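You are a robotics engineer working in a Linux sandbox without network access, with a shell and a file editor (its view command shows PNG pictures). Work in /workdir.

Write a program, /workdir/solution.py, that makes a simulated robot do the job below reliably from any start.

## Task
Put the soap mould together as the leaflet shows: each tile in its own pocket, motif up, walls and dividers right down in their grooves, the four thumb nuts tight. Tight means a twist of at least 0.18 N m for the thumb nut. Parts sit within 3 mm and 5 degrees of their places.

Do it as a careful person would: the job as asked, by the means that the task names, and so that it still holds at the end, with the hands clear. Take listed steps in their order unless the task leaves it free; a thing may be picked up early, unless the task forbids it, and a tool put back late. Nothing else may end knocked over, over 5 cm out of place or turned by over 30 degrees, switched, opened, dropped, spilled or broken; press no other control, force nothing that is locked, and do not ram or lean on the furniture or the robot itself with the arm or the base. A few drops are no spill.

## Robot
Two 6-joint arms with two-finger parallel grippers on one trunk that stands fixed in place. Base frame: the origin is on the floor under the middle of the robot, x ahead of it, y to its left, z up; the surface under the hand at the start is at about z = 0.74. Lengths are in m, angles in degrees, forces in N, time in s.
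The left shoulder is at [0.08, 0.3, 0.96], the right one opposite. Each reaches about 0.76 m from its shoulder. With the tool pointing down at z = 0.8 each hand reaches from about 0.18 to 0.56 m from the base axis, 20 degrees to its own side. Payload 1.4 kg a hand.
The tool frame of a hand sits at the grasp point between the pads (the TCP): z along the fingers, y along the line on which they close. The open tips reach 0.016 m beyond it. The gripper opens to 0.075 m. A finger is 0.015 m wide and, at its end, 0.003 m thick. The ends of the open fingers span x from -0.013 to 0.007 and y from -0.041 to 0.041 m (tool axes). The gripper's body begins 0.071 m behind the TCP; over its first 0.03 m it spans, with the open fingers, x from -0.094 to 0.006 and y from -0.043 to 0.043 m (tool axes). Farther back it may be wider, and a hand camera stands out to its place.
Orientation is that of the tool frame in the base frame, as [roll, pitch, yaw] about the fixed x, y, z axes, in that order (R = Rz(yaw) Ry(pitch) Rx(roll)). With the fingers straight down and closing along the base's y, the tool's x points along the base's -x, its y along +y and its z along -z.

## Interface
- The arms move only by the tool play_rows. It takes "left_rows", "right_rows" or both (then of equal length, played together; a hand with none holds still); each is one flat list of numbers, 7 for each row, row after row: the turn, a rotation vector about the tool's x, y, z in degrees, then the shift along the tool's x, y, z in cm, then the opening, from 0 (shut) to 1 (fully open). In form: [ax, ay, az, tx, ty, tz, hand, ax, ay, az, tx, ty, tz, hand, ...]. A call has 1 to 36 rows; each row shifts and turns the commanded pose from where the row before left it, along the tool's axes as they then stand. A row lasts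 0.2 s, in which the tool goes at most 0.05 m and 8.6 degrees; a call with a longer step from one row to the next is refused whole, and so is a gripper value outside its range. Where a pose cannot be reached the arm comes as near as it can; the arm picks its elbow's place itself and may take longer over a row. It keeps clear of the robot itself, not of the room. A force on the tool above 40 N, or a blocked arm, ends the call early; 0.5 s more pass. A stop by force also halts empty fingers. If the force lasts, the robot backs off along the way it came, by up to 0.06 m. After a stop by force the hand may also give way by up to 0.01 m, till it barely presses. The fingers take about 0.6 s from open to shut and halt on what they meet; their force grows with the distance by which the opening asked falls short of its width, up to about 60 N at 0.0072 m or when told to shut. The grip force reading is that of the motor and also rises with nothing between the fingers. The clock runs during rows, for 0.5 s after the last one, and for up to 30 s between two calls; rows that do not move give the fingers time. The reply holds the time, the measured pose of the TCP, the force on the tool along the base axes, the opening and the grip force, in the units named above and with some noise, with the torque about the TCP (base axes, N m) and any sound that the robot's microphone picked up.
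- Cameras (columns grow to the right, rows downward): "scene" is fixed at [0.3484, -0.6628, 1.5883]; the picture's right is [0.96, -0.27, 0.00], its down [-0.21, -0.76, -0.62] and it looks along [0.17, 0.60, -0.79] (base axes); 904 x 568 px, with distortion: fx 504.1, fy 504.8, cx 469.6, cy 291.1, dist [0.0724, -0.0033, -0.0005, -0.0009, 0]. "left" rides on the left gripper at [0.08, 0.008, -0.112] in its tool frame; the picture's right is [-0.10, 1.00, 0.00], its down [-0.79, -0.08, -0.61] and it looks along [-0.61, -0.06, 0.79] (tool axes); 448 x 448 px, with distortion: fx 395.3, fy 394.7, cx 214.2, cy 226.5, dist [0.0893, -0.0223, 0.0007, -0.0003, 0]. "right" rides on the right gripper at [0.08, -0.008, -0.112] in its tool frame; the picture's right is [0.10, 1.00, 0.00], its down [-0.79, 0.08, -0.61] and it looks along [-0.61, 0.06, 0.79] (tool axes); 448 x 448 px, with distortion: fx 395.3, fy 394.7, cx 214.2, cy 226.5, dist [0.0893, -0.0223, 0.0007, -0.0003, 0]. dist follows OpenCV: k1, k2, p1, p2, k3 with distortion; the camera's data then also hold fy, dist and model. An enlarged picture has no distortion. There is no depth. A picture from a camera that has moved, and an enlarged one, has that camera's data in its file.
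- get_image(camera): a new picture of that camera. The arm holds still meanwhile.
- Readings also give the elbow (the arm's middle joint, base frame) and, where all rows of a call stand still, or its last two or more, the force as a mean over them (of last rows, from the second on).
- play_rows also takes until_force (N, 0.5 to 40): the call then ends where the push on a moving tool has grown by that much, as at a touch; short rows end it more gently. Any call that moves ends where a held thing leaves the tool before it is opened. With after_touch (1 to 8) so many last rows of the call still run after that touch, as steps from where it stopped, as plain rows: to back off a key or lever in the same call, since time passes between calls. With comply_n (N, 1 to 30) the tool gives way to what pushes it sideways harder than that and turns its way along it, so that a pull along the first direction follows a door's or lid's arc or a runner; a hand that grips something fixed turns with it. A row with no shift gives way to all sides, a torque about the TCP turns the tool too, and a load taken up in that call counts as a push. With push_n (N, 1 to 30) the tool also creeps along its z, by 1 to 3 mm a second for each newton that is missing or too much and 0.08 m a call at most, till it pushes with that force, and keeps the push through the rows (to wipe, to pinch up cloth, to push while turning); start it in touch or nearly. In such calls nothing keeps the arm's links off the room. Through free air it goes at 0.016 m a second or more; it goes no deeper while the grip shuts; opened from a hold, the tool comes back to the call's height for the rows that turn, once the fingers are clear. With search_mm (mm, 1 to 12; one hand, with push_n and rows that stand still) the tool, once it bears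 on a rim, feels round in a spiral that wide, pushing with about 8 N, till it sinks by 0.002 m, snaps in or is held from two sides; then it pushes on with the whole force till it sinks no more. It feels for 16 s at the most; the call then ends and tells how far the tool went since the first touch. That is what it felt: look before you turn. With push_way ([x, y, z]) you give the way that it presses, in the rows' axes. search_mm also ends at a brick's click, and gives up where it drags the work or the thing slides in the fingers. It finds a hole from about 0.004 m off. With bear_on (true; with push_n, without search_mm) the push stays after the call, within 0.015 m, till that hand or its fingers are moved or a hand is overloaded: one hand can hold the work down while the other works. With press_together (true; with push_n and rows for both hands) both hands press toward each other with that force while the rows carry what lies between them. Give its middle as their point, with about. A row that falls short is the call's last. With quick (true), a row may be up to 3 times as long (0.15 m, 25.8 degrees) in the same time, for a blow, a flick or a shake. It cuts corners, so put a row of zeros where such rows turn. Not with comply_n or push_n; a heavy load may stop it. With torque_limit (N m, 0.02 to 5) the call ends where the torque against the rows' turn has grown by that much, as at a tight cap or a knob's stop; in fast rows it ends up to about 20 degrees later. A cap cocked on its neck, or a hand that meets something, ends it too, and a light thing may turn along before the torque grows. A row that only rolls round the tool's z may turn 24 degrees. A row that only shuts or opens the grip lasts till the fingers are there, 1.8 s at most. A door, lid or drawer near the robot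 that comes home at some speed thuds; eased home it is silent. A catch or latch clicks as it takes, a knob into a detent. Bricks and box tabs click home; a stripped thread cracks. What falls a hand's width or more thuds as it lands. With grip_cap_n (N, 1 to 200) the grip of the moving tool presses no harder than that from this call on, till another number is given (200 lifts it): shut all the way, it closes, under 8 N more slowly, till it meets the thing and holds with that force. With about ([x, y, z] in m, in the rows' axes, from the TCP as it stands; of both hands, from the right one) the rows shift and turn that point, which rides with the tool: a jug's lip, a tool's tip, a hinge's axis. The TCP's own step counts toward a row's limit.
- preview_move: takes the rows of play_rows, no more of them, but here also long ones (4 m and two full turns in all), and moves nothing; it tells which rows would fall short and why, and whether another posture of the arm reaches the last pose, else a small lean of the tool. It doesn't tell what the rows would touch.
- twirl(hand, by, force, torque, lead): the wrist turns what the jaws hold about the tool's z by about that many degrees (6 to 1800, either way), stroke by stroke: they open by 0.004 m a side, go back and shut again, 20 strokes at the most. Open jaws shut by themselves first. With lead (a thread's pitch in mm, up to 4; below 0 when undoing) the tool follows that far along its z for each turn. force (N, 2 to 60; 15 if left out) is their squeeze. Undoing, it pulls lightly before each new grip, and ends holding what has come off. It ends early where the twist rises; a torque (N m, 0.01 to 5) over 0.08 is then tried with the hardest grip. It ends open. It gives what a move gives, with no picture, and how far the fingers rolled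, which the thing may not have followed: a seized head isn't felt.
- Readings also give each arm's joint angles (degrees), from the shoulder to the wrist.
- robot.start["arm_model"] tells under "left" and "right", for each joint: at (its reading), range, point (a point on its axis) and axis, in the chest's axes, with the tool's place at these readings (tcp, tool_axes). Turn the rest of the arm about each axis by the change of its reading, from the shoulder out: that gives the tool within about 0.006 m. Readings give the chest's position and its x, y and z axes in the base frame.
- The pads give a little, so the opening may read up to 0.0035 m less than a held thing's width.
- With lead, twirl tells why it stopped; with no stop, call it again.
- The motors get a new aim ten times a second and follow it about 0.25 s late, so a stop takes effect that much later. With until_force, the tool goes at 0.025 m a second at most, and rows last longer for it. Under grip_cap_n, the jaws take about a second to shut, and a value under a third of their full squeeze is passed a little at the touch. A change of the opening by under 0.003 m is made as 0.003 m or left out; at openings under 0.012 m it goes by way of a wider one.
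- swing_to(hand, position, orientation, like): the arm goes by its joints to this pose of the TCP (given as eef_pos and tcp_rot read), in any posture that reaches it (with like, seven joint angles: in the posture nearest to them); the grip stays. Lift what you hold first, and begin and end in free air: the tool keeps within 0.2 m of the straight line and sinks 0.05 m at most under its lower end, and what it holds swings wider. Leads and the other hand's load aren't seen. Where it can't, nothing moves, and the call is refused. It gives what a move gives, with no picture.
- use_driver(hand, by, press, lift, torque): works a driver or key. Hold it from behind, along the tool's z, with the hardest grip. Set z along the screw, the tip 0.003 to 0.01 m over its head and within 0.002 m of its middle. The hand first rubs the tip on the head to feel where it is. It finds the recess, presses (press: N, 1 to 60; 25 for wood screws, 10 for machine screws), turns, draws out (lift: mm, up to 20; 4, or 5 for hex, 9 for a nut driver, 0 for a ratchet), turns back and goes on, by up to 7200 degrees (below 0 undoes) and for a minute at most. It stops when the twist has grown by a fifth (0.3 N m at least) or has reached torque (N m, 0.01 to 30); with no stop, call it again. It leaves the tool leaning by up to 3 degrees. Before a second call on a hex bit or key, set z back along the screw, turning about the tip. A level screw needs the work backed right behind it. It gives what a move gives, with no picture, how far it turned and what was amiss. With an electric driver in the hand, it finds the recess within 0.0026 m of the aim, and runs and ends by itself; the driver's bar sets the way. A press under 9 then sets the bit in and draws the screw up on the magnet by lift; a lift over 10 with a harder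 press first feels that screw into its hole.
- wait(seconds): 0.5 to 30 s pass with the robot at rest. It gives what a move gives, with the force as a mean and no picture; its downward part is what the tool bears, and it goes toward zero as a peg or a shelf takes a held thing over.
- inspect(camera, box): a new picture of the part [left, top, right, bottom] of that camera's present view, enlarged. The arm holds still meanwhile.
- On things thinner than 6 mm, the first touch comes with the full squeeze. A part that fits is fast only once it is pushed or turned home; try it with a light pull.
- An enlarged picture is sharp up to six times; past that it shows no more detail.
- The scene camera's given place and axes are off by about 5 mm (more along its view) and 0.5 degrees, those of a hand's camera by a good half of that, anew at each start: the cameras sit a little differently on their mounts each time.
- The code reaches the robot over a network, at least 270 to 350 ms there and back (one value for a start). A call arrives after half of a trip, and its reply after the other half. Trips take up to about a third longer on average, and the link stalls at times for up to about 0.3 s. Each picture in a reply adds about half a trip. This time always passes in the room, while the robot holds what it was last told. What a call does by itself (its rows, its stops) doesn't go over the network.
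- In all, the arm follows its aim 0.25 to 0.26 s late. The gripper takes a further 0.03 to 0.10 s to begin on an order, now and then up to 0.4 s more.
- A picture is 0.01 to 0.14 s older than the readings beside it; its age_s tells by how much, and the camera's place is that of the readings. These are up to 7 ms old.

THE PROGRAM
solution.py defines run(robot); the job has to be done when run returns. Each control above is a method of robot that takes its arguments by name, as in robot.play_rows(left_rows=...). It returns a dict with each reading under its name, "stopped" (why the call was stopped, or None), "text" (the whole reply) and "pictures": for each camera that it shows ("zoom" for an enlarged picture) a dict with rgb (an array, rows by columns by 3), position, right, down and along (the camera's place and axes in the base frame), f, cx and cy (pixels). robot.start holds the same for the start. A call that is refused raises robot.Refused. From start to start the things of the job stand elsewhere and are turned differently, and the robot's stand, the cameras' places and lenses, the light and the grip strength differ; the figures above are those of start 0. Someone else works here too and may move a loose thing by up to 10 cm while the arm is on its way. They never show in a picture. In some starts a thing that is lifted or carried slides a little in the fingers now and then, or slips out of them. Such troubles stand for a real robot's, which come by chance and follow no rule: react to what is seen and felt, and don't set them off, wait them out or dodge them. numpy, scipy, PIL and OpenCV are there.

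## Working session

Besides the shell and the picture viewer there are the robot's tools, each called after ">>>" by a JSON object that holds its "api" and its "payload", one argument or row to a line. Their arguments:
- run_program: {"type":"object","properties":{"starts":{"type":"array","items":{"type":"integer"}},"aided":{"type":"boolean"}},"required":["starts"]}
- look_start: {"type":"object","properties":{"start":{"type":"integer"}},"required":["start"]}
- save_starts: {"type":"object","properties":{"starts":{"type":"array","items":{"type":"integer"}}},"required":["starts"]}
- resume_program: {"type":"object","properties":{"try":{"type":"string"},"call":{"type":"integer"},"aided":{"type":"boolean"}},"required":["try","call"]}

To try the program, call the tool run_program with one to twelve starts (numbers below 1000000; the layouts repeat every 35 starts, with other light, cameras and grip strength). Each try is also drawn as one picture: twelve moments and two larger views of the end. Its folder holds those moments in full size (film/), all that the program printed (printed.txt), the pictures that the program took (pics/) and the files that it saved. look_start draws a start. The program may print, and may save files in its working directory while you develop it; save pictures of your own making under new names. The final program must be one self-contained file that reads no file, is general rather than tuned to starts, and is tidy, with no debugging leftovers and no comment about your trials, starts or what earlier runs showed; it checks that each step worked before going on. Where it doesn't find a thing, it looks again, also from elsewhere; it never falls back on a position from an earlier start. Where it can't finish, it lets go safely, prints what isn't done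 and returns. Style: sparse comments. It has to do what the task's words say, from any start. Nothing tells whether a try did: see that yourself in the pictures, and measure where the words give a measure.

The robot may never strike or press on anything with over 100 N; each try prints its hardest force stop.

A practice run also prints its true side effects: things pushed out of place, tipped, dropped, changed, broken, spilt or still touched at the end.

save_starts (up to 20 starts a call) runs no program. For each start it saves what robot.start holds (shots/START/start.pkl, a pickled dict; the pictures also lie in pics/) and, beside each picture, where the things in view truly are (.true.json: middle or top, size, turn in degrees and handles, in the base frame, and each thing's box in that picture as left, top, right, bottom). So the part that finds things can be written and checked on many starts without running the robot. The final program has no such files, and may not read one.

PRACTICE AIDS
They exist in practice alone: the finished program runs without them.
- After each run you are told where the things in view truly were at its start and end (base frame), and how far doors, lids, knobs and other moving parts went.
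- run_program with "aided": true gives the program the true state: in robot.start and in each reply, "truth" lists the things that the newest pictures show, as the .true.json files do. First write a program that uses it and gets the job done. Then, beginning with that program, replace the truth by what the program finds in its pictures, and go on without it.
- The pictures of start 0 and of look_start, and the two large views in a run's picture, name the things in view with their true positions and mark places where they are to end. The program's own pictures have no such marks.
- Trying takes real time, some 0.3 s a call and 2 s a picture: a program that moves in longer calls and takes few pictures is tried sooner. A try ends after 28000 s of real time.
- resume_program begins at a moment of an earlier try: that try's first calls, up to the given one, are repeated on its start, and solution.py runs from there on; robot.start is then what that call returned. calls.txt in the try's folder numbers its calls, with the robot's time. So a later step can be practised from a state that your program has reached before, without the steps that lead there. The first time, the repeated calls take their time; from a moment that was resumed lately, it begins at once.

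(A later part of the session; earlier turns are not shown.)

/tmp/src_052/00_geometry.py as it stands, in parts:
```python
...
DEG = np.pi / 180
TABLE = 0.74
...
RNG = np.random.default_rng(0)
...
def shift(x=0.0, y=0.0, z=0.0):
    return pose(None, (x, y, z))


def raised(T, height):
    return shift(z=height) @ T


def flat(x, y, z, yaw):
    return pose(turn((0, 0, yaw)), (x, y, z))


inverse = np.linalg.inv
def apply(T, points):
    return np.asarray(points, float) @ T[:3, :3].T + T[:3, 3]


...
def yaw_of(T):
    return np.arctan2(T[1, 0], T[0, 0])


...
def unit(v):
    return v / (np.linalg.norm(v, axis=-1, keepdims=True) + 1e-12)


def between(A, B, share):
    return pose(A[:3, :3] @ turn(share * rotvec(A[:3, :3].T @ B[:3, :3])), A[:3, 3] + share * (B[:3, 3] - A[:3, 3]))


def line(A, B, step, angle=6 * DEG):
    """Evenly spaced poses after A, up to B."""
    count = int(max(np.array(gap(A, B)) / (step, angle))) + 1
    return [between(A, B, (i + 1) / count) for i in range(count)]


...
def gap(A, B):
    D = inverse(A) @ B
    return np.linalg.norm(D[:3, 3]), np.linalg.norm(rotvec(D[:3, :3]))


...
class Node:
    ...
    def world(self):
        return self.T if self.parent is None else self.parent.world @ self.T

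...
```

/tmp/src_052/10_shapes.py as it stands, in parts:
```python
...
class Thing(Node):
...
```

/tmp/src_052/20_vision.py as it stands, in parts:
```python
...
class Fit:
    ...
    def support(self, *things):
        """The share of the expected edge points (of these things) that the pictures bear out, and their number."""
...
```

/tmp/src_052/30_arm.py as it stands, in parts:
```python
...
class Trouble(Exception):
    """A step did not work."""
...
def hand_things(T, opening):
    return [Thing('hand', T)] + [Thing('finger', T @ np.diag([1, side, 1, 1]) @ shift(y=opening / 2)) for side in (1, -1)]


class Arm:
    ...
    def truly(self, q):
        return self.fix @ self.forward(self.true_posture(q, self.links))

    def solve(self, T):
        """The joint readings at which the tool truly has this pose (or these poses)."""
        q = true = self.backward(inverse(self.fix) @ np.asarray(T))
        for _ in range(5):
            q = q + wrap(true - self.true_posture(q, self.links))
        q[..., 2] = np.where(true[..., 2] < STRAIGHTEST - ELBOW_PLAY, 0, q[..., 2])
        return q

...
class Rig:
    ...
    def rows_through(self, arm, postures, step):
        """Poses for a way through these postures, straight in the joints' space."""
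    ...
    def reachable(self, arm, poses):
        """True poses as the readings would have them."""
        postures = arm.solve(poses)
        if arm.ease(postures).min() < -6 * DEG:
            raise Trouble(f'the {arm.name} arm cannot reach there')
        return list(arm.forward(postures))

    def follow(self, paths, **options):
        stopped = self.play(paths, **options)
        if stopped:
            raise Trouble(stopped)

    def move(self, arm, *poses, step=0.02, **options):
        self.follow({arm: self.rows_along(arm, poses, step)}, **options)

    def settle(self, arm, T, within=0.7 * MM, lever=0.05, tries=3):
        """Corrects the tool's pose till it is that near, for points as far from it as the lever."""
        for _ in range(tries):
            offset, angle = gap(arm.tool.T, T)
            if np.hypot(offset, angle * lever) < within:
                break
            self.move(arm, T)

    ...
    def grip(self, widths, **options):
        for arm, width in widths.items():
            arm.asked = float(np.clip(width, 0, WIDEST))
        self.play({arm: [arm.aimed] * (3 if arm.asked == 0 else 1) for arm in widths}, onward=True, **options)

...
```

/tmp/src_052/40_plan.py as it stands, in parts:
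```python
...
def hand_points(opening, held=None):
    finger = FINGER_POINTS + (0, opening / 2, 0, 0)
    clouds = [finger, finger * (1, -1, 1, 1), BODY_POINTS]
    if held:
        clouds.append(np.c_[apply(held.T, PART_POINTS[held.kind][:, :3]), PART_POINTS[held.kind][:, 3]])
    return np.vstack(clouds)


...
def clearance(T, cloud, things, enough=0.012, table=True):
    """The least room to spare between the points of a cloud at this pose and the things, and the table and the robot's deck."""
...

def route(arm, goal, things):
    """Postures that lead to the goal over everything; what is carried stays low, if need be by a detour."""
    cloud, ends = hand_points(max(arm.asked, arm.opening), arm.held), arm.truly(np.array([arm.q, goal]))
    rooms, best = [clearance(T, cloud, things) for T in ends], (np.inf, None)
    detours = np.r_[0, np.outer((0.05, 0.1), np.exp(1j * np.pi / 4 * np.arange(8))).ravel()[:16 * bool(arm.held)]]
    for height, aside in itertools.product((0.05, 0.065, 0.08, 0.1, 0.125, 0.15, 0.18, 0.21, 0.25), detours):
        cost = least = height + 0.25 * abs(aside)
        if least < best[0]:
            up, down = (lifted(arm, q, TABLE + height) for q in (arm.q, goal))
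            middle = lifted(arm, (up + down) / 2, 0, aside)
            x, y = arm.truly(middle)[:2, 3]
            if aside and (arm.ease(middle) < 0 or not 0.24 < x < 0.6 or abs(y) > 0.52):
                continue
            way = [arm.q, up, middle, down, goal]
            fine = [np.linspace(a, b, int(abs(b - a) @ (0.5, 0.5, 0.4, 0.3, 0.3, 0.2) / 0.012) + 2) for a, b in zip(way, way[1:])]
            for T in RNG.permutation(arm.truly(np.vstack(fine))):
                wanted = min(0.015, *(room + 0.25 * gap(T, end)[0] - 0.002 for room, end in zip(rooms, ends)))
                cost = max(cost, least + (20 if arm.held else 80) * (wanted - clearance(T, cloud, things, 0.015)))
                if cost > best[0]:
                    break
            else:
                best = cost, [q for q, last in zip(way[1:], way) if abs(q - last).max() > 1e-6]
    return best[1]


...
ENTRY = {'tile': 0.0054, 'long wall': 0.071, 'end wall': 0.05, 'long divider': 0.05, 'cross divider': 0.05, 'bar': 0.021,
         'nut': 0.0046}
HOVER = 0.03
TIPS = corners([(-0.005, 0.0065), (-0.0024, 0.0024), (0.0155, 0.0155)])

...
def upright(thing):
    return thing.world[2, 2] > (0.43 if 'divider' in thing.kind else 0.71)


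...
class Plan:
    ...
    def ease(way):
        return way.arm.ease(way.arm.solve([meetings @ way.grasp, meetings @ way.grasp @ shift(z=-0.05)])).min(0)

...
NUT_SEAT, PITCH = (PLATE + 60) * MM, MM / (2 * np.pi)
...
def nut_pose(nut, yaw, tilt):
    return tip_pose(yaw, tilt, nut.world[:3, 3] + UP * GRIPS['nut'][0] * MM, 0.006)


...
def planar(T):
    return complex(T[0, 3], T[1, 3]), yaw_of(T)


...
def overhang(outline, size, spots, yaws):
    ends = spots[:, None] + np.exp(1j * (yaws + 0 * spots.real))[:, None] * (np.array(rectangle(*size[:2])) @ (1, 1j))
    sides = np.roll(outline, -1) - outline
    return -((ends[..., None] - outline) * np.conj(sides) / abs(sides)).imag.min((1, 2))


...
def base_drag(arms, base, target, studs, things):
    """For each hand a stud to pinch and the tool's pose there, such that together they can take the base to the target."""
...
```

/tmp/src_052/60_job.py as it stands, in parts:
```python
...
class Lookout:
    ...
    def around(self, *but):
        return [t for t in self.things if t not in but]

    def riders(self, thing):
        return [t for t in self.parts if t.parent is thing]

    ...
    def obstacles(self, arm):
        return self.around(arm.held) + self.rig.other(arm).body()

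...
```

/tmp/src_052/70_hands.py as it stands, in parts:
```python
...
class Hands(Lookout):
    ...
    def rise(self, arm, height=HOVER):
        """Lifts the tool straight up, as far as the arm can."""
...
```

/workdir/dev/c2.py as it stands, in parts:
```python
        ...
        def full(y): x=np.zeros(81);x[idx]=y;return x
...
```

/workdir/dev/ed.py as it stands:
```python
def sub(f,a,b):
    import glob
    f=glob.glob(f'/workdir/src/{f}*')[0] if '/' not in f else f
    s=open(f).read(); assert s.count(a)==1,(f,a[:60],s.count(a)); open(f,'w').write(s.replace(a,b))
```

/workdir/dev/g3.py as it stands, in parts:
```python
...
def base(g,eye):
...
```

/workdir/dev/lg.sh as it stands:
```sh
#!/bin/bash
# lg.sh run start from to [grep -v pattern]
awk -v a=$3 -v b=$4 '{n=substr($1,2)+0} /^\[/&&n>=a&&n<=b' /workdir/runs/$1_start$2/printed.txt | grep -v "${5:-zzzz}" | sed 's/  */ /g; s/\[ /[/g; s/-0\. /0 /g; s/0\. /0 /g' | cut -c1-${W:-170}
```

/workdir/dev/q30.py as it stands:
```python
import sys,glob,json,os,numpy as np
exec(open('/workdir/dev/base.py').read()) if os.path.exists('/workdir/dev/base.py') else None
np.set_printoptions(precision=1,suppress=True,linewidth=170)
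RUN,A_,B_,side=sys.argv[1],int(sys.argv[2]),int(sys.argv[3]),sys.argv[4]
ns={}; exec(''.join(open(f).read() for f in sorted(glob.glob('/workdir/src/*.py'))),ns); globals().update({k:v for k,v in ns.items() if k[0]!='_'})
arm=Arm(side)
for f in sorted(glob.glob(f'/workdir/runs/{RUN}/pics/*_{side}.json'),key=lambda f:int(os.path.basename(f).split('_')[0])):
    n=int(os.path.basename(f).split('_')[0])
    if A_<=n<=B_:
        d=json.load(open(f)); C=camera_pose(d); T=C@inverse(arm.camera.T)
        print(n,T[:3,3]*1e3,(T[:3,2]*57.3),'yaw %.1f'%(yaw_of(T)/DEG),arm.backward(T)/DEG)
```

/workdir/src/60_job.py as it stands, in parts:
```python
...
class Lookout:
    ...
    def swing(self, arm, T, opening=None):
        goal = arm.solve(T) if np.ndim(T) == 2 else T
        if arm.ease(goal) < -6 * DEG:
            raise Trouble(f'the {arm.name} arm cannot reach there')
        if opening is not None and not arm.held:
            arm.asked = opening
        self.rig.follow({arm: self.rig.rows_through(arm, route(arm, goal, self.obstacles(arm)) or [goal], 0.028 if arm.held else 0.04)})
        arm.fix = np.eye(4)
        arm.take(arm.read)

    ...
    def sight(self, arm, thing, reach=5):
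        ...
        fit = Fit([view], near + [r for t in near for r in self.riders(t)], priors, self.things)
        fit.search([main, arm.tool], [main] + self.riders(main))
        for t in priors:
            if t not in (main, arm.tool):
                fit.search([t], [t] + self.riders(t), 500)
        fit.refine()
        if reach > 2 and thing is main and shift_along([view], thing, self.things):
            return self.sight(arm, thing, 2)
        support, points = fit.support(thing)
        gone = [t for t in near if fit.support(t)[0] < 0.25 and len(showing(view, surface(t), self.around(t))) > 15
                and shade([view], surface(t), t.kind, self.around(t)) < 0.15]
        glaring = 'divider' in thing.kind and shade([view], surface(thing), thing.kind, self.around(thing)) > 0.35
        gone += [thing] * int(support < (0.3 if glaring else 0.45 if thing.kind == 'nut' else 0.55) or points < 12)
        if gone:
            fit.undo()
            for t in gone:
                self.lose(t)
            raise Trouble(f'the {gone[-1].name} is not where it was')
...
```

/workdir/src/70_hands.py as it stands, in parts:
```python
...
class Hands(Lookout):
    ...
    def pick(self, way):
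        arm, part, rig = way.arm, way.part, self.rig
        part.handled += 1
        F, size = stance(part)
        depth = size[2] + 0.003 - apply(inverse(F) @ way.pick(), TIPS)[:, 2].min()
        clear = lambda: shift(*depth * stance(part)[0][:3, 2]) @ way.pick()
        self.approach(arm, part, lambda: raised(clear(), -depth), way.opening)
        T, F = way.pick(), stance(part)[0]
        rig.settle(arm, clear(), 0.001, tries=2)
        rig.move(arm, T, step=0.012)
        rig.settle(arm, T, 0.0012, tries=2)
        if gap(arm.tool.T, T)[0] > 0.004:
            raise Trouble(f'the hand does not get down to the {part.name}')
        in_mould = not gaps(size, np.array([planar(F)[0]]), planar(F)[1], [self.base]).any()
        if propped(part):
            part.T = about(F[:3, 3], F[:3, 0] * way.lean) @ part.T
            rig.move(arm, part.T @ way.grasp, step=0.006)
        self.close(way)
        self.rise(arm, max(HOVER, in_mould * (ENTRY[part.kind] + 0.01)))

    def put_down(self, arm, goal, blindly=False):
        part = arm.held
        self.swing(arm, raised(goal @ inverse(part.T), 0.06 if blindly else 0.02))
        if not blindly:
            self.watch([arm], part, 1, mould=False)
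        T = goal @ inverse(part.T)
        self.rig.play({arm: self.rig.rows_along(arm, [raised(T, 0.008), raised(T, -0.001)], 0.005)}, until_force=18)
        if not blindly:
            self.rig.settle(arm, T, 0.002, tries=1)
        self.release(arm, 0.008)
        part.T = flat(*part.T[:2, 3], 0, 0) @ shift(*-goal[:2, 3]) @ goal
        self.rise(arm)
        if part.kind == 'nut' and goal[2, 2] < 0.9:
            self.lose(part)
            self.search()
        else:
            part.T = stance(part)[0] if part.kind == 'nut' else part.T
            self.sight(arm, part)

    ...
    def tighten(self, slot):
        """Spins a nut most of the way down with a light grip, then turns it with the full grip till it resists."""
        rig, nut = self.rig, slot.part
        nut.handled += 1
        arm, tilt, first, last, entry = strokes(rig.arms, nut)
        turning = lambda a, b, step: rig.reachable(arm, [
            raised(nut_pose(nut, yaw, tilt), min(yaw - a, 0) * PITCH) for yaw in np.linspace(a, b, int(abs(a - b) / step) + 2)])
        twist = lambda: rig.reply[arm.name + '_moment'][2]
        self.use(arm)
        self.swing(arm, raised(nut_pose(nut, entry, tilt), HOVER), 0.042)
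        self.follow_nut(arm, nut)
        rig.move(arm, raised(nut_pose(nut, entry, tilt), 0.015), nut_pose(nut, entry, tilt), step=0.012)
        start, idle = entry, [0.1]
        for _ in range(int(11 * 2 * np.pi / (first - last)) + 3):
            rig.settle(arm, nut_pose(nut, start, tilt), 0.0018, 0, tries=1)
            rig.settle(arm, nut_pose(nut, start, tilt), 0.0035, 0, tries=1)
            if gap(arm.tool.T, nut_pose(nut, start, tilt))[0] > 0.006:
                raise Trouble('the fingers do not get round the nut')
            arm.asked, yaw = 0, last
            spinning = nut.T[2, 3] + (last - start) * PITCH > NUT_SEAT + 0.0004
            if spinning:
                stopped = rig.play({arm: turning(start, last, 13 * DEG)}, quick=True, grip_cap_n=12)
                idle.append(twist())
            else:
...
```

```bash
cd /workdir && cat > /tmp/e1.py <<'E'
from ed import sub
# low road
sub('40','''def route(arm, goal, things):
    """Postures that lead to the goal over everything; what is carried stays low, if need be by a detour."""
    cloud, ends = hand_points(max(arm.asked, arm.opening), arm.held), arm.truly(np.array([arm.q, goal]))
''','''def low_road(arm, goal, things, outline):
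    """Postures that take a nut, which rolls far if it falls, just over the table and away from its edges to where it has to rise."""
    cloud, poses = hand_points(arm.opening, arm.held), arm.truly(np.linspace(arm.q, goal, 9))
    start = raised(poses[0], TABLE + SKIM - apply(poses[0], cloud[:, :3])[:, 2].min())
    climb, whole = max(poses[-1, 2, 3] - start[2, 3], 0), np.unwrap([yaw_of(T @ inverse(start)) for T in poses])[-1]
    if gap(start, poses[0])[0] > 0.015 or (poses[-1] @ inverse(start))[2, 2] < 0.95:
        return []
    first, last, count = planar(start)[0], planar(poses[-1])[0], 400
    scatter = lambda radius: RNG.uniform(0, radius, count) * np.exp(2j * np.pi * RNG.random(count))
    foot = last + scatter(0.13) * (climb > 0.02)
    spots = np.c_[np.full(count, first), (first + foot) / 2 + scatter(0.15), foot, foot, np.full(count, last)]
    yaws = whole * np.c_[np.zeros(count), np.sort(np.minimum(RNG.uniform(0, 1.5, (count, 2)), 1))[:, (0, 1, 1)], np.ones(count)]
    spots[0, :4], yaws[0, :4] = first, 0
    exposure = np.exp(overhang(outline, (0, 0), spots.ravel(), 0).reshape(spots.shape) / 0.1)
    lengths = abs(np.diff(spots)) + 0.1 * abs(np.diff(yaws)) + (0, 0, climb, 0)
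    risk = (lengths * (exposure[:, 1:] + exposure[:, :-1])) @ (2 * SKIM + climb * np.array([0, 0, 0.5, 1]))
    room = clearance(start, cloud, things)
    for i in itertools.takewhile(bool, np.argsort(risk)):
        bends = [flat(spot.real, spot.imag, 0, yaw) @ shift(-first.real, -first.imag) @ start for spot, yaw in zip(spots[i, 1:3], yaws[i, 1:3])]
        way = line(start, bends[0], 0.015, 8 * DEG) + line(*bends, 0.015, 8 * DEG)
        if all(clearance(T, cloud, things) > min(SKIM, room + 0.25 * gap(T, start)[0]) - 0.002 for T in RNG.permutation(way)):
            postures = arm.solve(way)
            if arm.ease(postures).min() > 0 and abs(np.diff(postures, axis=0, prepend=[arm.q])).max() < 20 * DEG:
                return list(postures)
    return []


def route(arm, start, goal, things):
    """Postures that lead to the goal over everything; what is carried stays low, if need be by a detour."""
    cloud, ends = hand_points(max(arm.asked, arm.opening), arm.held), arm.truly(np.array([start, goal]))
    if gap(*ends)[0] < 0.015 and abs(goal - start).max() < 10 * DEG:
        return [goal]
''')
sub('40','for q in (arm.q, goal))\n            middle','for q in (start, goal))\n            middle')
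sub('40','way = [arm.q, up, middle, down, goal]','way = [start, up, middle, down, goal]')
sub('40','rooms, best = [clearance(T, cloud, things) for T in ends], (np.inf, None)','rooms, best = [clearance(T, cloud, things) for T in ends], (np.inf, [goal])')
sub('40','HOVER = 0.03\n','HOVER, SKIM = 0.03, 0.011\n')
sub('60','''        self.rig.follow({arm: self.rig.rows_through(arm, route(arm, goal, self.obstacles(arm)) or [goal], 0.028 if arm.held else 0.04)})
''','''        things = self.obstacles(arm)
        way = low_road(arm, goal, things, self.outline) if arm.held and arm.held.kind == 'nut' else []
        way += route(arm, way[-1] if way else arm.q, goal, things) or [goal]
        self.rig.follow({arm: self.rig.rows_through(arm, way, 0.028 if arm.held else 0.04)})
''')
sub('70','''        self.rise(arm, max(HOVER, in_mould * (ENTRY[part.kind] + 0.01)))''','''        self.rise(arm, SKIM if part.kind == 'nut' and upright(part) else max(HOVER, in_mould * (ENTRY[part.kind] + 0.01)))''')
sub('70','0.06 if blindly else 0.02))',"0.06 if blindly else SKIM if part.kind == 'nut' else 0.02))")
# sight
sub('60','support, points = fit.support(thing)\n','support, points = fit.support(thing, *self.riders(thing) * (thing is self.base))\n')
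sub('60','gone = [t for t in near if fit.support(t)[0] < 0.25 and','gone = [t for t in near if fit.support(t, *self.riders(t))[0] < 0.25 and')
# tighten
sub('70','''        turning = lambda a, b, step: rig.reachable(arm, [
            raised(nut_pose(nut, yaw, tilt), min(yaw - a, 0) * PITCH) for yaw in np.linspace(a, b, int(abs(a - b) / step) + 2)])
''','''        turning = lambda a, b, step: rig.reachable(arm, [raised(nut_pose(nut, yaw, tilt), (yaw - a) * PITCH if yaw <= a else 0.012)
                                                         for yaw in np.linspace(a, b, int(abs(a - b) / step) + 2)])
''')
sub('70','''            rig.settle(arm, nut_pose(nut, start, tilt), 0.0018, 0, tries=1)
''','''            if gap(arm.tool.T, nut_pose(nut, start, tilt))[0] > 0.025:
                raise Trouble('a finger has caught on the mould')
            rig.settle(arm, nut_pose(nut, start, tilt), 0.0018, 0, tries=1)
''')
E
PYTHONPATH=dev python /tmp/e1.py; grep -n "def line" -A8 src/00_geometry.py; grep -n "def between" -A6 src/00_geometry.py; grep -n "def flat" -A3 src/00_geometry.py; grep -n "def yaw_of" -A3 src/00_geometry.py;  grep -n "def upright" -A4 src/*.py; grep -n "route(" src/*.py dev/mock.py; grep -n "def base_target" -A36 src/40_plan.py
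```

```text
86:def line(A, B, step, angle=6 * DEG):
87-    """Evenly spaced poses after A, up to B."""
88-    count = int(max(np.array(gap(A, B)) / (step, angle))) + 1
89-    return [between(A, B, (i + 1) / count) for i in range(count)]
90-
91-
92-def downward(yaw, tilt=0.0, p=(0, 0, 0)):
93-    """A tool that points down, its camera looking towards yaw; tilt swings the fingers that way."""
94-    return pose(turn((0, 0, yaw)) @ turn((0, -tilt, 0)) @ np.diag([-1.0, 1.0, -1.0]), p)
82:def between(A, B, share):
83-    return pose(A[:3, :3] @ turn(share * rotvec(A[:3, :3].T @ B[:3, :3])), A[:3, 3] + share * (B[:3, 3] - A[:3, 3]))
84-
85-
86-def line(A, B, step, angle=6 * DEG):
87-    """Evenly spaced poses after A, up to B."""
88-    count = int(max(np.array(gap(A, B)) / (step, angle))) + 1
46:def flat(x, y, z, yaw):
47-    return pose(turn((0, 0, yaw)), (x, y, z))
48-
49-
70:def yaw_of(T):
71-    return np.arctan2(T[1, 0], T[0, 0])
72-
73-
src/40_plan.py:226:def upright(thing):
src/40_plan.py-227-    return thing.world[2, 2] > (0.43 if 'divider' in thing.kind else 0.71)
src/40_plan.py-228-
src/40_plan.py-229-
src/40_plan.py-230-def propped(thing):
src/40_plan.py:162:def route(arm, start, goal, things):
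src/60_job.py:53:        way += route(arm, way[-1] if way else arm.q, goal, things) or [goal]
478:def base_target(base, needs, things, outline):
479-    """A place for the base at which the arms reach all the open slots, and the things that are in the way there."""
480-    here, yaw = planar(base.world)
481-    spots = np.r_[here, RNG.uniform((0.38, -0.09), (0.56, 0.09), (2500, 2)) @ (1, 1j)]
482-    yaws = yaw + np.r_[0, RNG.uniform(-1, 1, 2500)]
483-    cost = 4 * (spots != here) + abs(spots - here) / 0.1 + abs(yaws - yaw) / 0.5
484-    cost += (np.maximum(overhang(outline, base.shape.size, spots, yaws) - 0.012, 0) / 0.003) ** 2
485-    cost += (np.maximum(0.42 - spots.real, 0) / 0.015) ** 2
486-    for slot, detours in needs:
487-        offset, angle = planar(slot.poses[0])
488-        hard = {arm: awkwardness([arm], slot.kind, spots + offset * np.exp(1j * yaws), yaws + angle) for arm in detours}
489-        cost += np.min([hard[arm] + 5 * np.maximum(hard[arm] - 7, 0) + detours[arm] for arm in detours], 0)
490-    best = np.r_[0, np.argsort(cost)[:1000]]
491-    spots, yaws, cost = spots[best], yaws[best], cost[best]
492-    room = np.array([gaps(base.shape.size, here + s * (spots - here), yaw + s * (yaws - yaw), things) for s in np.linspace(0, 1, 9)])
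493-    blocking = (room.min(0) < np.minimum(0.01, room[0] - 0.003)) | (room[-1] < np.minimum(0.014, room[0] - 0.003))
494-    i = (cost + trouble_of_moving(things) @ blocking).argmin()
495-    return flat(spots[i].real, spots[i].imag, TABLE, yaws[i]), [t for t, b in zip(things, blocking[:, i]) if b]
496-
497-
498-def base_drag(arms, base, target, studs, things):
499-    """For each hand a stud to pinch and the tool's pose there, such that together they can take the base to the target."""
500-    path = np.array([between(base.world, target, s) for s in np.linspace(0, 1, 5)])
501-    attitudes = list(itertools.product(np.arange(-60, 61, 15) * DEG, np.arange(0, 46, 7.5) * DEG))
502-    options = {arm: [] for arm in arms}
503-    for arm, stud in itertools.product(arms, studs):
504-        poses = np.array([[tip_pose(yaw, tilt, apply(B, stud), 0.007) for yaw, tilt in attitudes] for B in path])
505-        cost = strain(arm, poses, HOVER).max(0) + [(tilt / 0.4) ** 2 + (yaw + 0.15 * arm.side) ** 2 for yaw, tilt in attitudes]
506-        for i in np.argsort(cost)[:20]:
507-            if cost[i] < np.inf and all(clearance(T, hand_points(0.026), things + [Thing('base', B)]) > 0.002 for T, B in zip(poses[:, i], path)):
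508-                stages = [*poses[::-2, i], *raised(poses[::4, i], 0.04)]
509-                options[arm].append((cost[i], stud, poses[0, i], [arm.limbs(arm.solve(T))[1:] + hand_things(T, 0.026) for T in stages]))
510-    lopsided = lambda one, other: np.hypot(*(one + other)[:2]) / 0.1
511-    for pair in sorted(itertools.product(*options.values()), key=lambda pair: pair[0][0] + pair[1][0] + lopsided(pair[0][1], pair[1][1])):
512-        (_, one, _, left), (_, other, _, right) = pair
513-        if one is not other and all(apart(a, b) > 0.018 and apart(b, a) > 0.018 for a, b in zip(left, right)):
514-            return {arm: option[1:3] for arm, option in zip(arms, pair)}
```

```bash
cd /workdir && grep -c low_road src/40_plan.py src/60_job.py && cat > /tmp/e2.py <<'E'
from ed import sub
sub('40','def base_drag(arms, base, target, studs, things):\n    """For each hand a stud to pinch','def base_drag(arms, base, target, studs, opening, things):\n    """For each hand a stud to pinch')
sub('40','hand_points(0.026), things + [Thing(\'base\', B)]','hand_points(opening), things + [Thing(\'base\', B)]')
sub('40','hand_things(T, 0.026) for T in stages','hand_things(T, opening) for T in stages')
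sub('70','''        """Pinches a stud with each hand and takes the base to the target, or part of the way."""''','''        """Pinches a stud, or if need be a nut, with each hand and takes the base as far towards the target as there is a way."""''')
sub('70','''        studs = [np.r_[slot.poses[0][:2, 3], height] for slot in self.steps[-1] if not slot.part]
        for share in (1, 0.6, 0.3):
            goal = between(base.world, target, share)
            grips = base_drag(rig.arms, base, goal, studs, self.around(base, *self.riders(base)))
            if grips:
                break
        else:
            raise Trouble('the hands cannot take hold of the base')
''','''        for (nuts, opening), share in itertools.product(((False, 0.026), (True, 0.042)), (1, 0.6, 0.3)):
            goal = between(base.world, target, share)
            studs = [np.r_[slot.poses[0][:2, 3], height] for slot in self.steps[-1] if nuts or not slot.part]
            grips = base_drag(rig.arms, base, goal, studs, opening, self.around(base, *self.riders(base)))
            if grips:
                break
        else:
            return
        for slot in self.steps[-1]:
            slot.tight &= not any(np.allclose(slot.poses[0][:2, 3], stud[:2]) for stud, _ in grips.values())
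''')
sub('70','raised(at(arm, base.world), 0.045), 0.026)','raised(at(arm, base.world), 0.045), opening)')
sub('70','0.002 < arm.opening < 0.009 for arm','0.002 < arm.opening < opening - 0.015 for arm')
sub('70','rig.grip({arm: 0.026 for arm in rig.arms})','rig.grip({arm: opening for arm in rig.arms})')
sub('70','''            if entered and high < reached - 0.004:
''','''            if part.kind == 'tile' and aside < 0.004 and low < min(0.0025, high - 0.002) and pushes < 3:
                pushes += 1
                downhill = shift(*0.007 * unit(part.world[:3, 2] * (1, 1, 0)))
                rig.move(arm, downhill @ arm.tool.T, downhill @ tool_at(-0.002), tool_at(-0.002), step=0.002)
            elif entered and high < reached - 0.004:
''')
E
PYTHONPATH=dev python /tmp/e2.py; grep -n "tight" src/40_plan.py src/50_find.py src/60_job.py | head
printf "DBG['limit']=7000\nDBG['until']=lambda job: sum(s.done for s in job.slots)>=6\n" > dev/o.py && python dev/build.py dev/debug.py dev/main.py dev/o.py; ls runs/052_start205/ck | sort -n | tr '\n' ' '; sed -n '/^def resume/,$p' dev/debug.py
```

```text
src/40_plan.py:1
src/60_job.py:1
src/40_plan.py:389:        self.part, self.tight = None, False
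src/40_plan.py:393:        return self.part is not None and (self.tight or self.kind != 'nut')
74.pkl 92.pkl 99.pkl 116.pkl 125.pkl 182.pkl 188.pkl 197.pkl 257.pkl 315.pkl 321.pkl 329.pkl 374.pkl 380.pkl 389.pkl 449.pkl 470.pkl 479.pkl 499.pkl 510.pkl 527.pkl 537.pkl 557.pkl 575.pkl 583.pkl 601.pkl 610.pkl 633.pkl 644.pkl 668.pkl 684.pkl 691.pkl 700.pkl 709.pkl 732.pkl 742.pkl 762.pkl 772.pkl 796.pkl 811.pkl 834.pkl 846.pkl 869.pkl 882.pkl 902.pkl 914.pkl 926.pkl 946.pkl 954.pkl 1008.pkl 1016.pkl 1030.pkl 1091.pkl 1099.pkl 1116.pkl 1177.pkl 1188.pkl 1202.pkl 1253.pkl 1314.pkl 1375.pkl 1435.pkl def resume(robot):
    import glob
    t=robot.start['t'] if 't' in robot.start else float(robot.start['text'].split('t: ')[1].split()[0])
    if t==0: return None
    best=[]
    for f in glob.glob('/workdir/runs/*/ck/*.pkl'):
        n=int(os.path.basename(f)[:-4]); c=os.path.dirname(f)+'/../calls.txt'
        if not os.path.exists(c): continue
        for l in open(c):
            w=l.split()
            if w and w[0]==str(n) and abs(float(w[1])-t)<0.06: best.append(f)
    f=sorted(best)[-1]; job=restore(f,robot); say('resumed',f); return job
```

>>> {"api": "resume_program", "payload": {
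  "try": "052_start205",
  "call": 125
}}

```text
start 205: the program ran to its end; ended at 1099 s after 431 calls; force stops 0; side effects: none; picture: runs/053_start205/film.png
truly, at the start (base frame, m): mould base middle [0.411, 0.027, 0.786], turned -92.0 degrees; pink motif tile middle [0.36, -0.271, 0.747], turned -110.0 degrees; yellow motif tile middle [0.237, -0.458, 0.747], turned -27.0 degrees; teal motif tile middle [0.397, -0.157, 0.747], turned -77.0 degrees; purple motif tile middle [0.244, -0.191, 0.747], turned -107.0 degrees; orange motif tile middle [0.354, -0.382, 0.747], turned 36.0 degrees; blue motif tile middle [0.254, -0.298, 0.747], turned 174.0 degrees; long wall middle [0.223, 0.301, 0.765], turned 80.0 degrees; end wall middle [0.345, 0.367, 0.765], turned 84.0 degrees; cross divider middle [0.555, 0.344, 0.771], turned -57.0 degrees; clamp bar middle [0.55, -0.319, 0.745], turned 72.0 degrees; long wall middle [0.294, 0.324, 0.765], turned 87.0 degrees; end wall middle [0.409, 0.284, 0.765], turned -70.0 degrees; cross divider middle [0.588, 0.366, 0.771], turned -57.0 degrees; clamp bar middle [0.598, -0.026, 0.745], turned 92.0 degrees; long divider middle [0.521, 0.322, 0.771], turned -57.0 degrees
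truly, at the end (base frame, m): mould base middle [0.411, 0.027, 0.786], turned -92.0 degrees; pink motif tile middle [0.452, 0.083, 0.762], turned -92.0 degrees; yellow motif tile middle [0.449, 0.026, 0.762], turned 88.0 degrees; teal motif tile middle [0.448, -0.032, 0.762], turned -92.0 degrees; purple motif tile middle [0.375, 0.086, 0.762], turned -92.0 degrees; orange motif tile middle [0.373, 0.028, 0.762], turned 88.0 degrees; blue motif tile middle [0.371, -0.029, 0.762], turned 88.0 degrees; end wall middle [0.345, 0.367, 0.765], turned 84.0 degrees; cross divider middle [0.555, 0.344, 0.771], turned -57.0 degrees; clamp bar middle [0.55, -0.319, 0.745], turned 72.0 degrees; long wall middle [0.294, 0.324, 0.765], turned 87.0 degrees; end wall middle [0.409, 0.284, 0.765], turned -70.0 degrees; cross divider middle [0.588, 0.366, 0.771], turned -57.0 degrees; clamp bar middle [0.598, -0.026, 0.745], turned 92.0 degrees; long divider middle [0.521, 0.322, 0.771], turned -57.0 degrees; thumb nut middle [0.244, 0.135, 0.747], turned -149.0 degrees
   misfit [ 0.  -0.8  0.8  0.1 -0.4  0.1] xy 0.9 z 0.5..1.1
[553 773s]    misfit [ 0.5  1.2  1.2  0.4 -0.5  0. ] xy 1.2 z 0.7..1.7
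[556 775s]  fit watch 0.77/1145 base 0.81/551 [ 0.1 -0.1  0.   0.   0.  -0.1] [ 0.6  0.1  1.4 -0.1  0.  -0. ] [-0.   0.3  0.  -0.  -0.   0. ]
[556 775s]    misfit [-0.2  0.5 -0.1 -0.1  0.2 -0.2] xy 0.6 z -0.3..0.1
[556 775s] stop
[556 775s] END 6 done; MB 221 cpu 64
                                                                                                                                                                                                                                                                                                                                                                                                                                                                                                                                                                                                                                                                                                                                                                                                                                                                                                                                                                                                                                                                                                                                                                                                                                                                                                                                                                                                                                                                                                                                                                                                                                                                                                                                                                                                                                                                                                                                                                                                                                                                                                                                                                                    .
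```

```bash
cd /workdir; W=120 bash dev/lg.sh 053 205 125 330 'TEXT\|fit watch' | head -64; grep '!!' runs/053_start205/printed.txt
```

```text
[125 114s] resumed /workdir/runs/052_start205/ck/125.pkl
[125 114s] > recover
[126 115s] > place right slot pink (-0.057,0.038,0.015,-90)
[133 126s] misfit [-1.6 -0.6 14.2 0.2 0.2 -0.4] xy 1.8 z 14.0..14.4
[136 129s] misfit [0.9 1.5 9.6 -0.2 -0.2 0.4] xy 1.7 z 9.4..9.8
[139 131s] misfit [-1.1 -2. 12.2 0 0.4 -0.5] xy 2.2 z 11.9..12.4
[142 135s] misfit [-0.6 0.2 2.2 -0.2 2.4 0.3] xy 0.7 z 0.7..3.7
[145 139s] misfit [-2.2 -0.9 1.9 0.1 2.5 0.3] xy 2.4 z 0.3..3.4
[148 144s] misfit [-1.5 -0.9 3.9 0.3 1.1 0.1] xy 1.5 z 3.1..4.7
[149 150s] play right 32 pos [434.27 89.1 781.31] off [1.33 1.32 1.11] [0.3 -0.2 0.1] F [1.5, 2.4, 6.8] w 49.0
[151 152s] misfit [-2. -0.7 3.3 0.1 1.5 0.1] xy 2.1 z 2.4..4.3
[152 158s] play right 32 pos [433.8 88.78 779.07] off [1.48 0.69 -0.89] [0 -0.4 0 ] F [0.2, 0.1, 6.8] w 49.0
[154 160s] misfit [-2.1 -0.6 2.9 0.1 2. 0 ] xy 2.1 z 1.6..4.1
[157 165s] misfit [-1.4 -0.8 3.9 0.2 1.3 0 ] xy 1.5 z 3.0..4.8
[160 169s] misfit [6. -0.1 7.9 0 3.5 -0.3] xy 6.2 z 5.8..10.0
[163 173s] misfit [6.1 0.2 2.8 0 -4.3 -0.1] xy 6.3 z 0.2..5.4
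[166 180s] misfit [2.8 -0.4 2.9 -0.6 -4. 0.3] xy 3.0 z 0.2..5.6
[169 184s] misfit [0.2 -0.5 4.8 -0.1 1.1 0.2] xy 0.6 z 4.1..5.5
[170 190s] play right 32 pos [435.63 88.49 782. ] off [2.84 1.05 1.8 ] [0 -0.6 0.2] F [0.0, 2.7, 6.2] w 49.0
[172 192s] misfit [-2.3 -0.3 3.8 0.2 0.8 0.1] xy 2.3 z 3.3..4.3
[173 197s] play right 32 pos [434.59 88.31 779.16] off [1.4 0.37 -0.6 ] [0 -0.4 -0.3] F [-0.9, -0.2, 7.4] w 49.0
[175 199s] misfit [-1.8 -0.4 3.5 0.3 1.1 -0.2] xy 1.8 z 2.7..4.3
[178 203s] misfit [0.3 -0.2 5.1 -0.3 1.1 -0.6] xy 0.5 z 4.3..6.0
[179 209s] play right 32 pos [435.55 87.55 780.1 ] off [2.54 -0.1 -0.3 ] [-0.4 -0.9 0.3] F [-3.7, -1.9, 5.9] w 49.0
[181 211s] misfit [-2. 0.3 3.9 0.2 0.9 0.2] xy 2.1 z 3.2..4.5
[181 211s] !! in place the pink does not go home
[181 211s] > recover
[185 217s] > search
[192 231s] found LOST []
[192 231s] > place right slot pink (-0.057,0.038,0.015,-90)
[200 247s] misfit [-2.5 0.5 13.1 0.3 0.5 -0.9] xy 2.9 z 12.7..13.6
[203 250s] misfit [1.4 0.2 9.7 0.1 0 0 ] xy 1.4 z 9.7..9.7
[206 253s] misfit [-0.8 -0.2 1.6 0 2.8 0.3] xy 1.0 z -0.1..3.3
[209 257s] misfit [-2.2 -0.4 2.3 0.1 2. -0.1] xy 2.2 z 1.0..3.6
[212 261s] misfit [-2.1 -0.6 3.6 0.2 1. 0 ] xy 2.1 z 2.9..4.3
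[213 266s] play right 32 pos [434.6 88.21 779.94] off [1.75 0.68 0.5 ] [0.3 -0.4 0.2] F [-3.8, -2.6, 5.1] w 49.0
[215 267s] misfit [-2.2 -0.4 3.2 0 1.3 0.2] xy 2.3 z 2.4..4.0
[216 273s] play right 32 pos [434.08 88.22 778.57] off [1.56 0.5 -0.6 ] [0.1 -0.5 0.2] F [0.2, 0.3, 7.7] w 49.0
[218 274s] misfit [-2.3 -0.4 2.7 0 1.8 0 ] xy 2.3 z 1.6..3.8
[221 278s] misfit [-2.3 -0.4 3. 0.1 1.6 0.1] xy 2.4 z 2.0..4.0
[224 282s] misfit [7.3 0.1 8.3 0.1 3.7 -0.5] xy 7.6 z 6.0..10.6
[227 286s] misfit [2.6 0 10.4 0.1 -0.2 0 ] xy 2.6 z 10.3..10.6
[227 286s] !! in place the right arm cannot reach there
[227 286s] > recover
[232 292s] > search
[239 309s] found LOST []
[239 309s] > place right slot pink (-0.057,0.038,0.015,-90)
[247 326s] misfit [2.2 -0.8 13.8 0.6 -6.2 -0.6] xy 2.7 z 9.7..17.8
[250 329s] misfit [1.3 0.1 9.8 0 -2.9 0.1] xy 1.4 z 8.0..11.6
[253 332s] misfit [-0.9 -0.2 1.9 -0.1 3.4 -0.2] xy 1.1 z -0.2..3.9
[256 336s] misfit [-2.3 -0.5 2.4 0.2 2.7 0.1] xy 2.4 z 0.7..4.1
[259 340s] misfit [-3.2 -0.5 3.6 0 1.5 0.2] xy 3.3 z 2.6..4.5
[260 347s] play right 32 pos [435.57 88.51 779.83] off [2.54 0.51 0 ] [0.2 -0.3 0.2] F [-4.1, -3.4, 6.3] w 49.0
[262 349s] misfit [-3.3 -0.5 3.2 0 1.8 0.3] xy 3.4 z 2.1..4.4
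[265 353s] misfit [-3.2 -0.5 3.5 0.2 1.7 0.2] xy 3.4 z 2.4..4.6
[266 359s] play right 32 pos [434.53 89.41 781.57] off [1.99 1.47 1.79] [0.8 0 0.1] F [-0.3, -0.5, 6.0] w 49.0
[268 360s] misfit [-3.1 -0.6 3.9 -0.5 1.6 0 ] xy 3.1 z 2.7..5.1
[271 364s] misfit [12.5 1.7 9.2 0.2 -7.5 -0.5] xy 13.0 z 4.5..13.9
[274 369s] misfit [6. 0.3 6.5 0 3.5 0.2] xy 6.2 z 4.4..8.6
[277 376s] misfit [-3. -0.1 4. 0.2 1.7 0.2] xy 3.1 z 2.9..5.2
[280 380s] misfit [-2.1 -0.5 4.4 0.1 2.6 -0.3] xy 2.3 z 2.8..6.1
[281 386s] play right 32 pos [436.13 88.58 781.08] off [2.86 0.67 1.2 ] [0.3 -0.4 0.2] F [1.9, 2.0, 6.3] w 49.0
[283 388s] misfit [-2.8 -0.1 4.1 0.1 2.4 0.1] xy 2.8 z 2.6..5.6
[284 394s] play right 32 pos [435.79 88.43 779.09] off [2.29 0.25 -0.5 ] [0.1 -0.5 0.1] F [-2.1, -3.8, 5.4] w 49.0
[181 211s] !! in place the pink does not go home
[227 286s] !! in place the right arm cannot reach there
[292 403s] !! in place the pink does not go home
[370 536s] !! in place the pink does not go home
[416 612s] !! in place the right arm cannot reach there
```

```bash
cd /workdir && sed -n '/^def strain/,/^def handover/p' src/40_plan.py; grep -n "def whim" -A4 src/*.py; ls runs/053_start205/pics/*right.json | sed 's/.*\///' | sort -n | sed -n 1,12p | tr '\n' ' '; python dev/q30.py 053_start205 130 200 right | head -14
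```

```text
def strain(arm, poses, rise, slack=0.0):
    """How awkward it is for the arm to be at these poses and that much above them."""
    q = arm.solve(np.array([poses, raised(poses, rise)]))
    ease = arm.ease(q).min(0)
    good = (ease > -slack) & off_deck(poses, -0.1 * slack) & off_deck(arm.forward(q[0]), -0.004 - 0.1 * slack)
    stretch = np.maximum(STRAIGHTEST + 14 * DEG - q[..., 2].min(0), 0) / (4.5 * DEG)
    return np.where(good, (np.maximum(20 * DEG - ease, 0) / (10 * DEG)) ** 2 + stretch ** 2 + ((q[0, ..., 4] - np.pi / 2) / 0.9) ** 2, np.inf)


def whim(part, count=None):
    """Random costs that vary the ways to handle a part after several attempts."""
    return RNG.random(count) * np.clip(part.handled - 2, 0, 4)


def leaning(W, grasps, lean):
    """Grasps turned about a part's length, round a point near the fingertips."""
    turned = pose(turn((lean, 0, 0))) @ grasps
    turned[..., 3] += (grasps - turned) @ (0, 0, 0.007, 1)
    return W @ turned


class Plan:
    def __init__(self, arm, part, attitude, grasp, lean, width, opening, goal, least, cost):
        self.arm, self.part, self.attitude, self.grasp, self.lean = arm, part, attitude, grasp, lean
        self.width, self.opening, self.goal, self.least, self.cost = width, opening, goal, least, cost

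    def pick(self):
        return leaning(self.part.world, self.grasp, self.lean)


def plans(arm, part, things, goals=None, entry=0.0, at=None, offered=False):
    """Ways to take a part, where it lies or as it is offered upright, and to put it at one of the goals; the likeliest first."""
    lying = Thing(part.kind, np.eye(4) if offered else part.world if at is None else at)
    F, (_, width, height) = stance(lying)
    tips, _, most = GRIPS[part.kind]
    if not upright(lying):
        tips, most = np.interp(height / MM, *(((15, 20), (1.2, 5)) if part.kind == 'nut' else ((5, 18, 50), (1, 6, 33)))), 0
    leans, easy_lean, widening = np.arange(-most, most + 1, 4) * DEG if not offered else np.zeros(1), 7 * DEG, 0.02
    righting = not offered and at is None and propped(part)
    if righting:
        tips, leans, easy_lean, widening = 26, np.linspace(0, np.arctan2(-F[2, 1], F[2, 2]), 6), 25 * DEG, 0.028
    grasps, cost = grasps_of(part.kind, round(tips, 1), not upright(lying) or lying.world[2, 2] < 0.98)
    grasps = inverse(lying.world) @ F @ grasps
    widths = np.where((abs(grasps[:, 2, 1]) > 0.5) & (part.kind == 'nut'), part.shape.size[2], width)
    cost = np.where(abs(grasps[:, 2, 1] * grasps[:, :2, 1].T).max(0) > 0.15, np.inf, cost + whim(part, len(cost)))
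    others = [t for t in things if t is not part]
    poses = np.array([leaning(lying.world, grasps, lean) for lean in leans])
    total = (cost + (leans[:, None] / easy_lean) ** 2 + (0 if offered else strain(arm, poses, HOVER)))[None]
    if goals is not None and total.min() < np.inf:
        ends = np.array(goals)[:, None] @ grasps
        fair, further = (abs(ends[..., 2, 1]) < 0.15) & (ends[..., 2, 2] < -0.66), np.full(ends.shape[:2], np.inf)
        further[fair] = strain(arm, ends[fair], entry + 0.008)
        total = total + further[:, None]

    @functools.lru_cache(maxsize=None)
    def take(l, g):
        options = []
        for spare in np.array([0.018, 0.011, 0.006]) if not offered else ():
            opening = min(widths[g] + spare + widening * abs(leans[l]), WIDEST)
            cloud = hand_points(opening)
            if clearance(poses[l, g], hand_points(opening + 0.02), [lying], table=False) < 0.001:
                break
            if clearance(poses[l, g], cloud, []) > 0:
                end = about(F[:3, 3], F[:3, 0] * leans[l]) @ lying.world @ grasps[g]
                stages = [poses[l, g]] + (line(poses[l, g], end, 0.007) if righting else [])
                options.append((min(*(clearance(T, cloud, others, table=False) for T in stages), spare / 2 - 0.0005), opening))
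                if options[-1][0] > 0.005:
                    break
        return (1, min(widths[g] + 0.022, WIDEST)) if offered else max(options, default=(-1, 0))

    @functools.lru_cache(maxsize=None)
    def give(k, g):
        cloud = hand_points(widths[g] + 0.003)
        return 1 if goals is None else clearance(ends[k, g], cloud, others, table=False) * (clearance(ends[k, g], cloud, []) > -0.0005)

    for k, l, g in zip(*np.unravel_index(np.argsort(total, None)[:np.isfinite(total).sum()], total.shape)):
        room, opening = take(l, g)
        if room > 0.0003 and give(k, g) > 0:
            crowding = (max(0.005 - room, 0) / 0.002) ** 2 + (max(0.003 - give(k, g), 0) / 0.0015) ** 2
            yield Plan(arm, part, lying.world[:3, :3], grasps[g], leans[l], widths[g], opening, goals and goals[k],
                       total[k, l, g], total[k, l, g] + crowding)
        if take.cache_info().misses + give.cache_info().misses > 1200:
            return


def plan(*arguments, **options):
    """The best of those ways, or None."""
    best = None
    for way in plans(*arguments, **options):
        if best and way.least > best.cost - 0.3:
            break
        best = way if not best or way.cost < best.cost else best
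    return best


def handover(giver, taker, part, things, goals, entry):
src/40_plan.py:268:def whim(part, count=None):
src/40_plan.py-269-    """Random costs that vary the ways to handle a part after several attempts."""
src/40_plan.py-270-    return RNG.random(count) * np.clip(part.handled - 2, 0, 4)
src/40_plan.py-271-
src/40_plan.py-272-
158_right.json 162_right.json 165_right.json 168_right.json 171_right.json 174_right.json 178_right.json 181_right.json 185_right.json 188_right.json 191_right.json 194_right.json 158 [446.7  83.4 797.2] [ 23.9  -0.7 -52.1] yaw 177.2 [ 47.   62.6  51.2  49.3 108.3  47. ]
162 [448.1  83.7 794.4] [ 25.   -1.  -51.5] yaw 176.3 [ 47.3  62.1  53.   47.4 109.4  47.8]
165 [446.2  82.  789.5] [ 24.9  -0.5 -51.6] yaw 176.9 [ 47.2  61.4  55.5  45.3 108.9  47.1]
168 [447.3  85.  792.4] [ 25.   -1.  -51.5] yaw 176.1 [ 47.4  62.4  52.9  47.2 109.5  48.1]
171 [446.6  82.9 782.1] [ 24.9  -0.4 -51.6] yaw 176.9 [ 47.2  62.2  55.8  44.2 108.8  47.1]
174 [448.7  83.5 780.5] [ 23.3  -0.6 -52.4] yaw 176.8 [ 46.7  64.7  50.9  47.9 107.6  47.1]
178 [448.9  83.5 780.4] [ 21.2  -0.8 -53.2] yaw 176.8 [ 46.2  67.2  45.6  52.3 106.1  47.2]
181 [448.7  83.9 781.4] [ 21.4  -0.6 -53.1] yaw 176.6 [ 46.2  66.7  46.3  51.8 106.1  47.3]
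185 [448.1  84.1 780.7] [ 21.8  -0.6 -53. ] yaw 176.5 [ 46.4  66.2  47.6  50.8 106.4  47.4]
188 [448.4  83.2 779.8] [ 20.8  -0.6 -53.4] yaw 176.5 [ 46.   67.3  45.4  52.6 105.6  47.4]
191 [441.   81.9 781.3] [ 18.1  -0.4 -54.4] yaw 176.2 [ 45.8  67.8  43.8  55.6 103.3  48. ]
194 [444.5  81.6 780.2] [ 13.9  -0.3 -55.6] yaw 176.7 [ 44.5  77.   25.5  67.6 100.   46.9]
198 [447.1  82.2 780.7] [ 17.5   0.3 -54.5] yaw 176.7 [ 45.1  69.9  39.8  57.3 102.3  46.7]
```

```bash
cd /workdir && python - <<'E'
import cv2,numpy as np
R='runs/053_start205/'
rows=[]
for n,(a,b) in zip((142,148,154),((171,172),(178,179),(185,186))):
    im=cv2.imread(R+f'fits/{n:04d}_watch.jpg'); 
    import glob
    r=cv2.imread(glob.glob(R+f'pics/{a}_*.png')[0]); l=cv2.imread(glob.glob(R+f'pics/{b}_*.png')[0])
    z=lambda x,box: cv2.resize(x[box[1]:box[3],box[0]:box[2]],(400,400),interpolation=cv2.INTER_CUBIC)
    B1=(90,60,350,320); B2=(140,70,300,230)
    rows.append(np.hstack([z(r,B1),z(im[:,:448],B1),z(l,B2),z(im[:,448:],B2)]))
cv2.imwrite('pics/s.png',np.vstack(rows))
E
```

```text
(no output)
```

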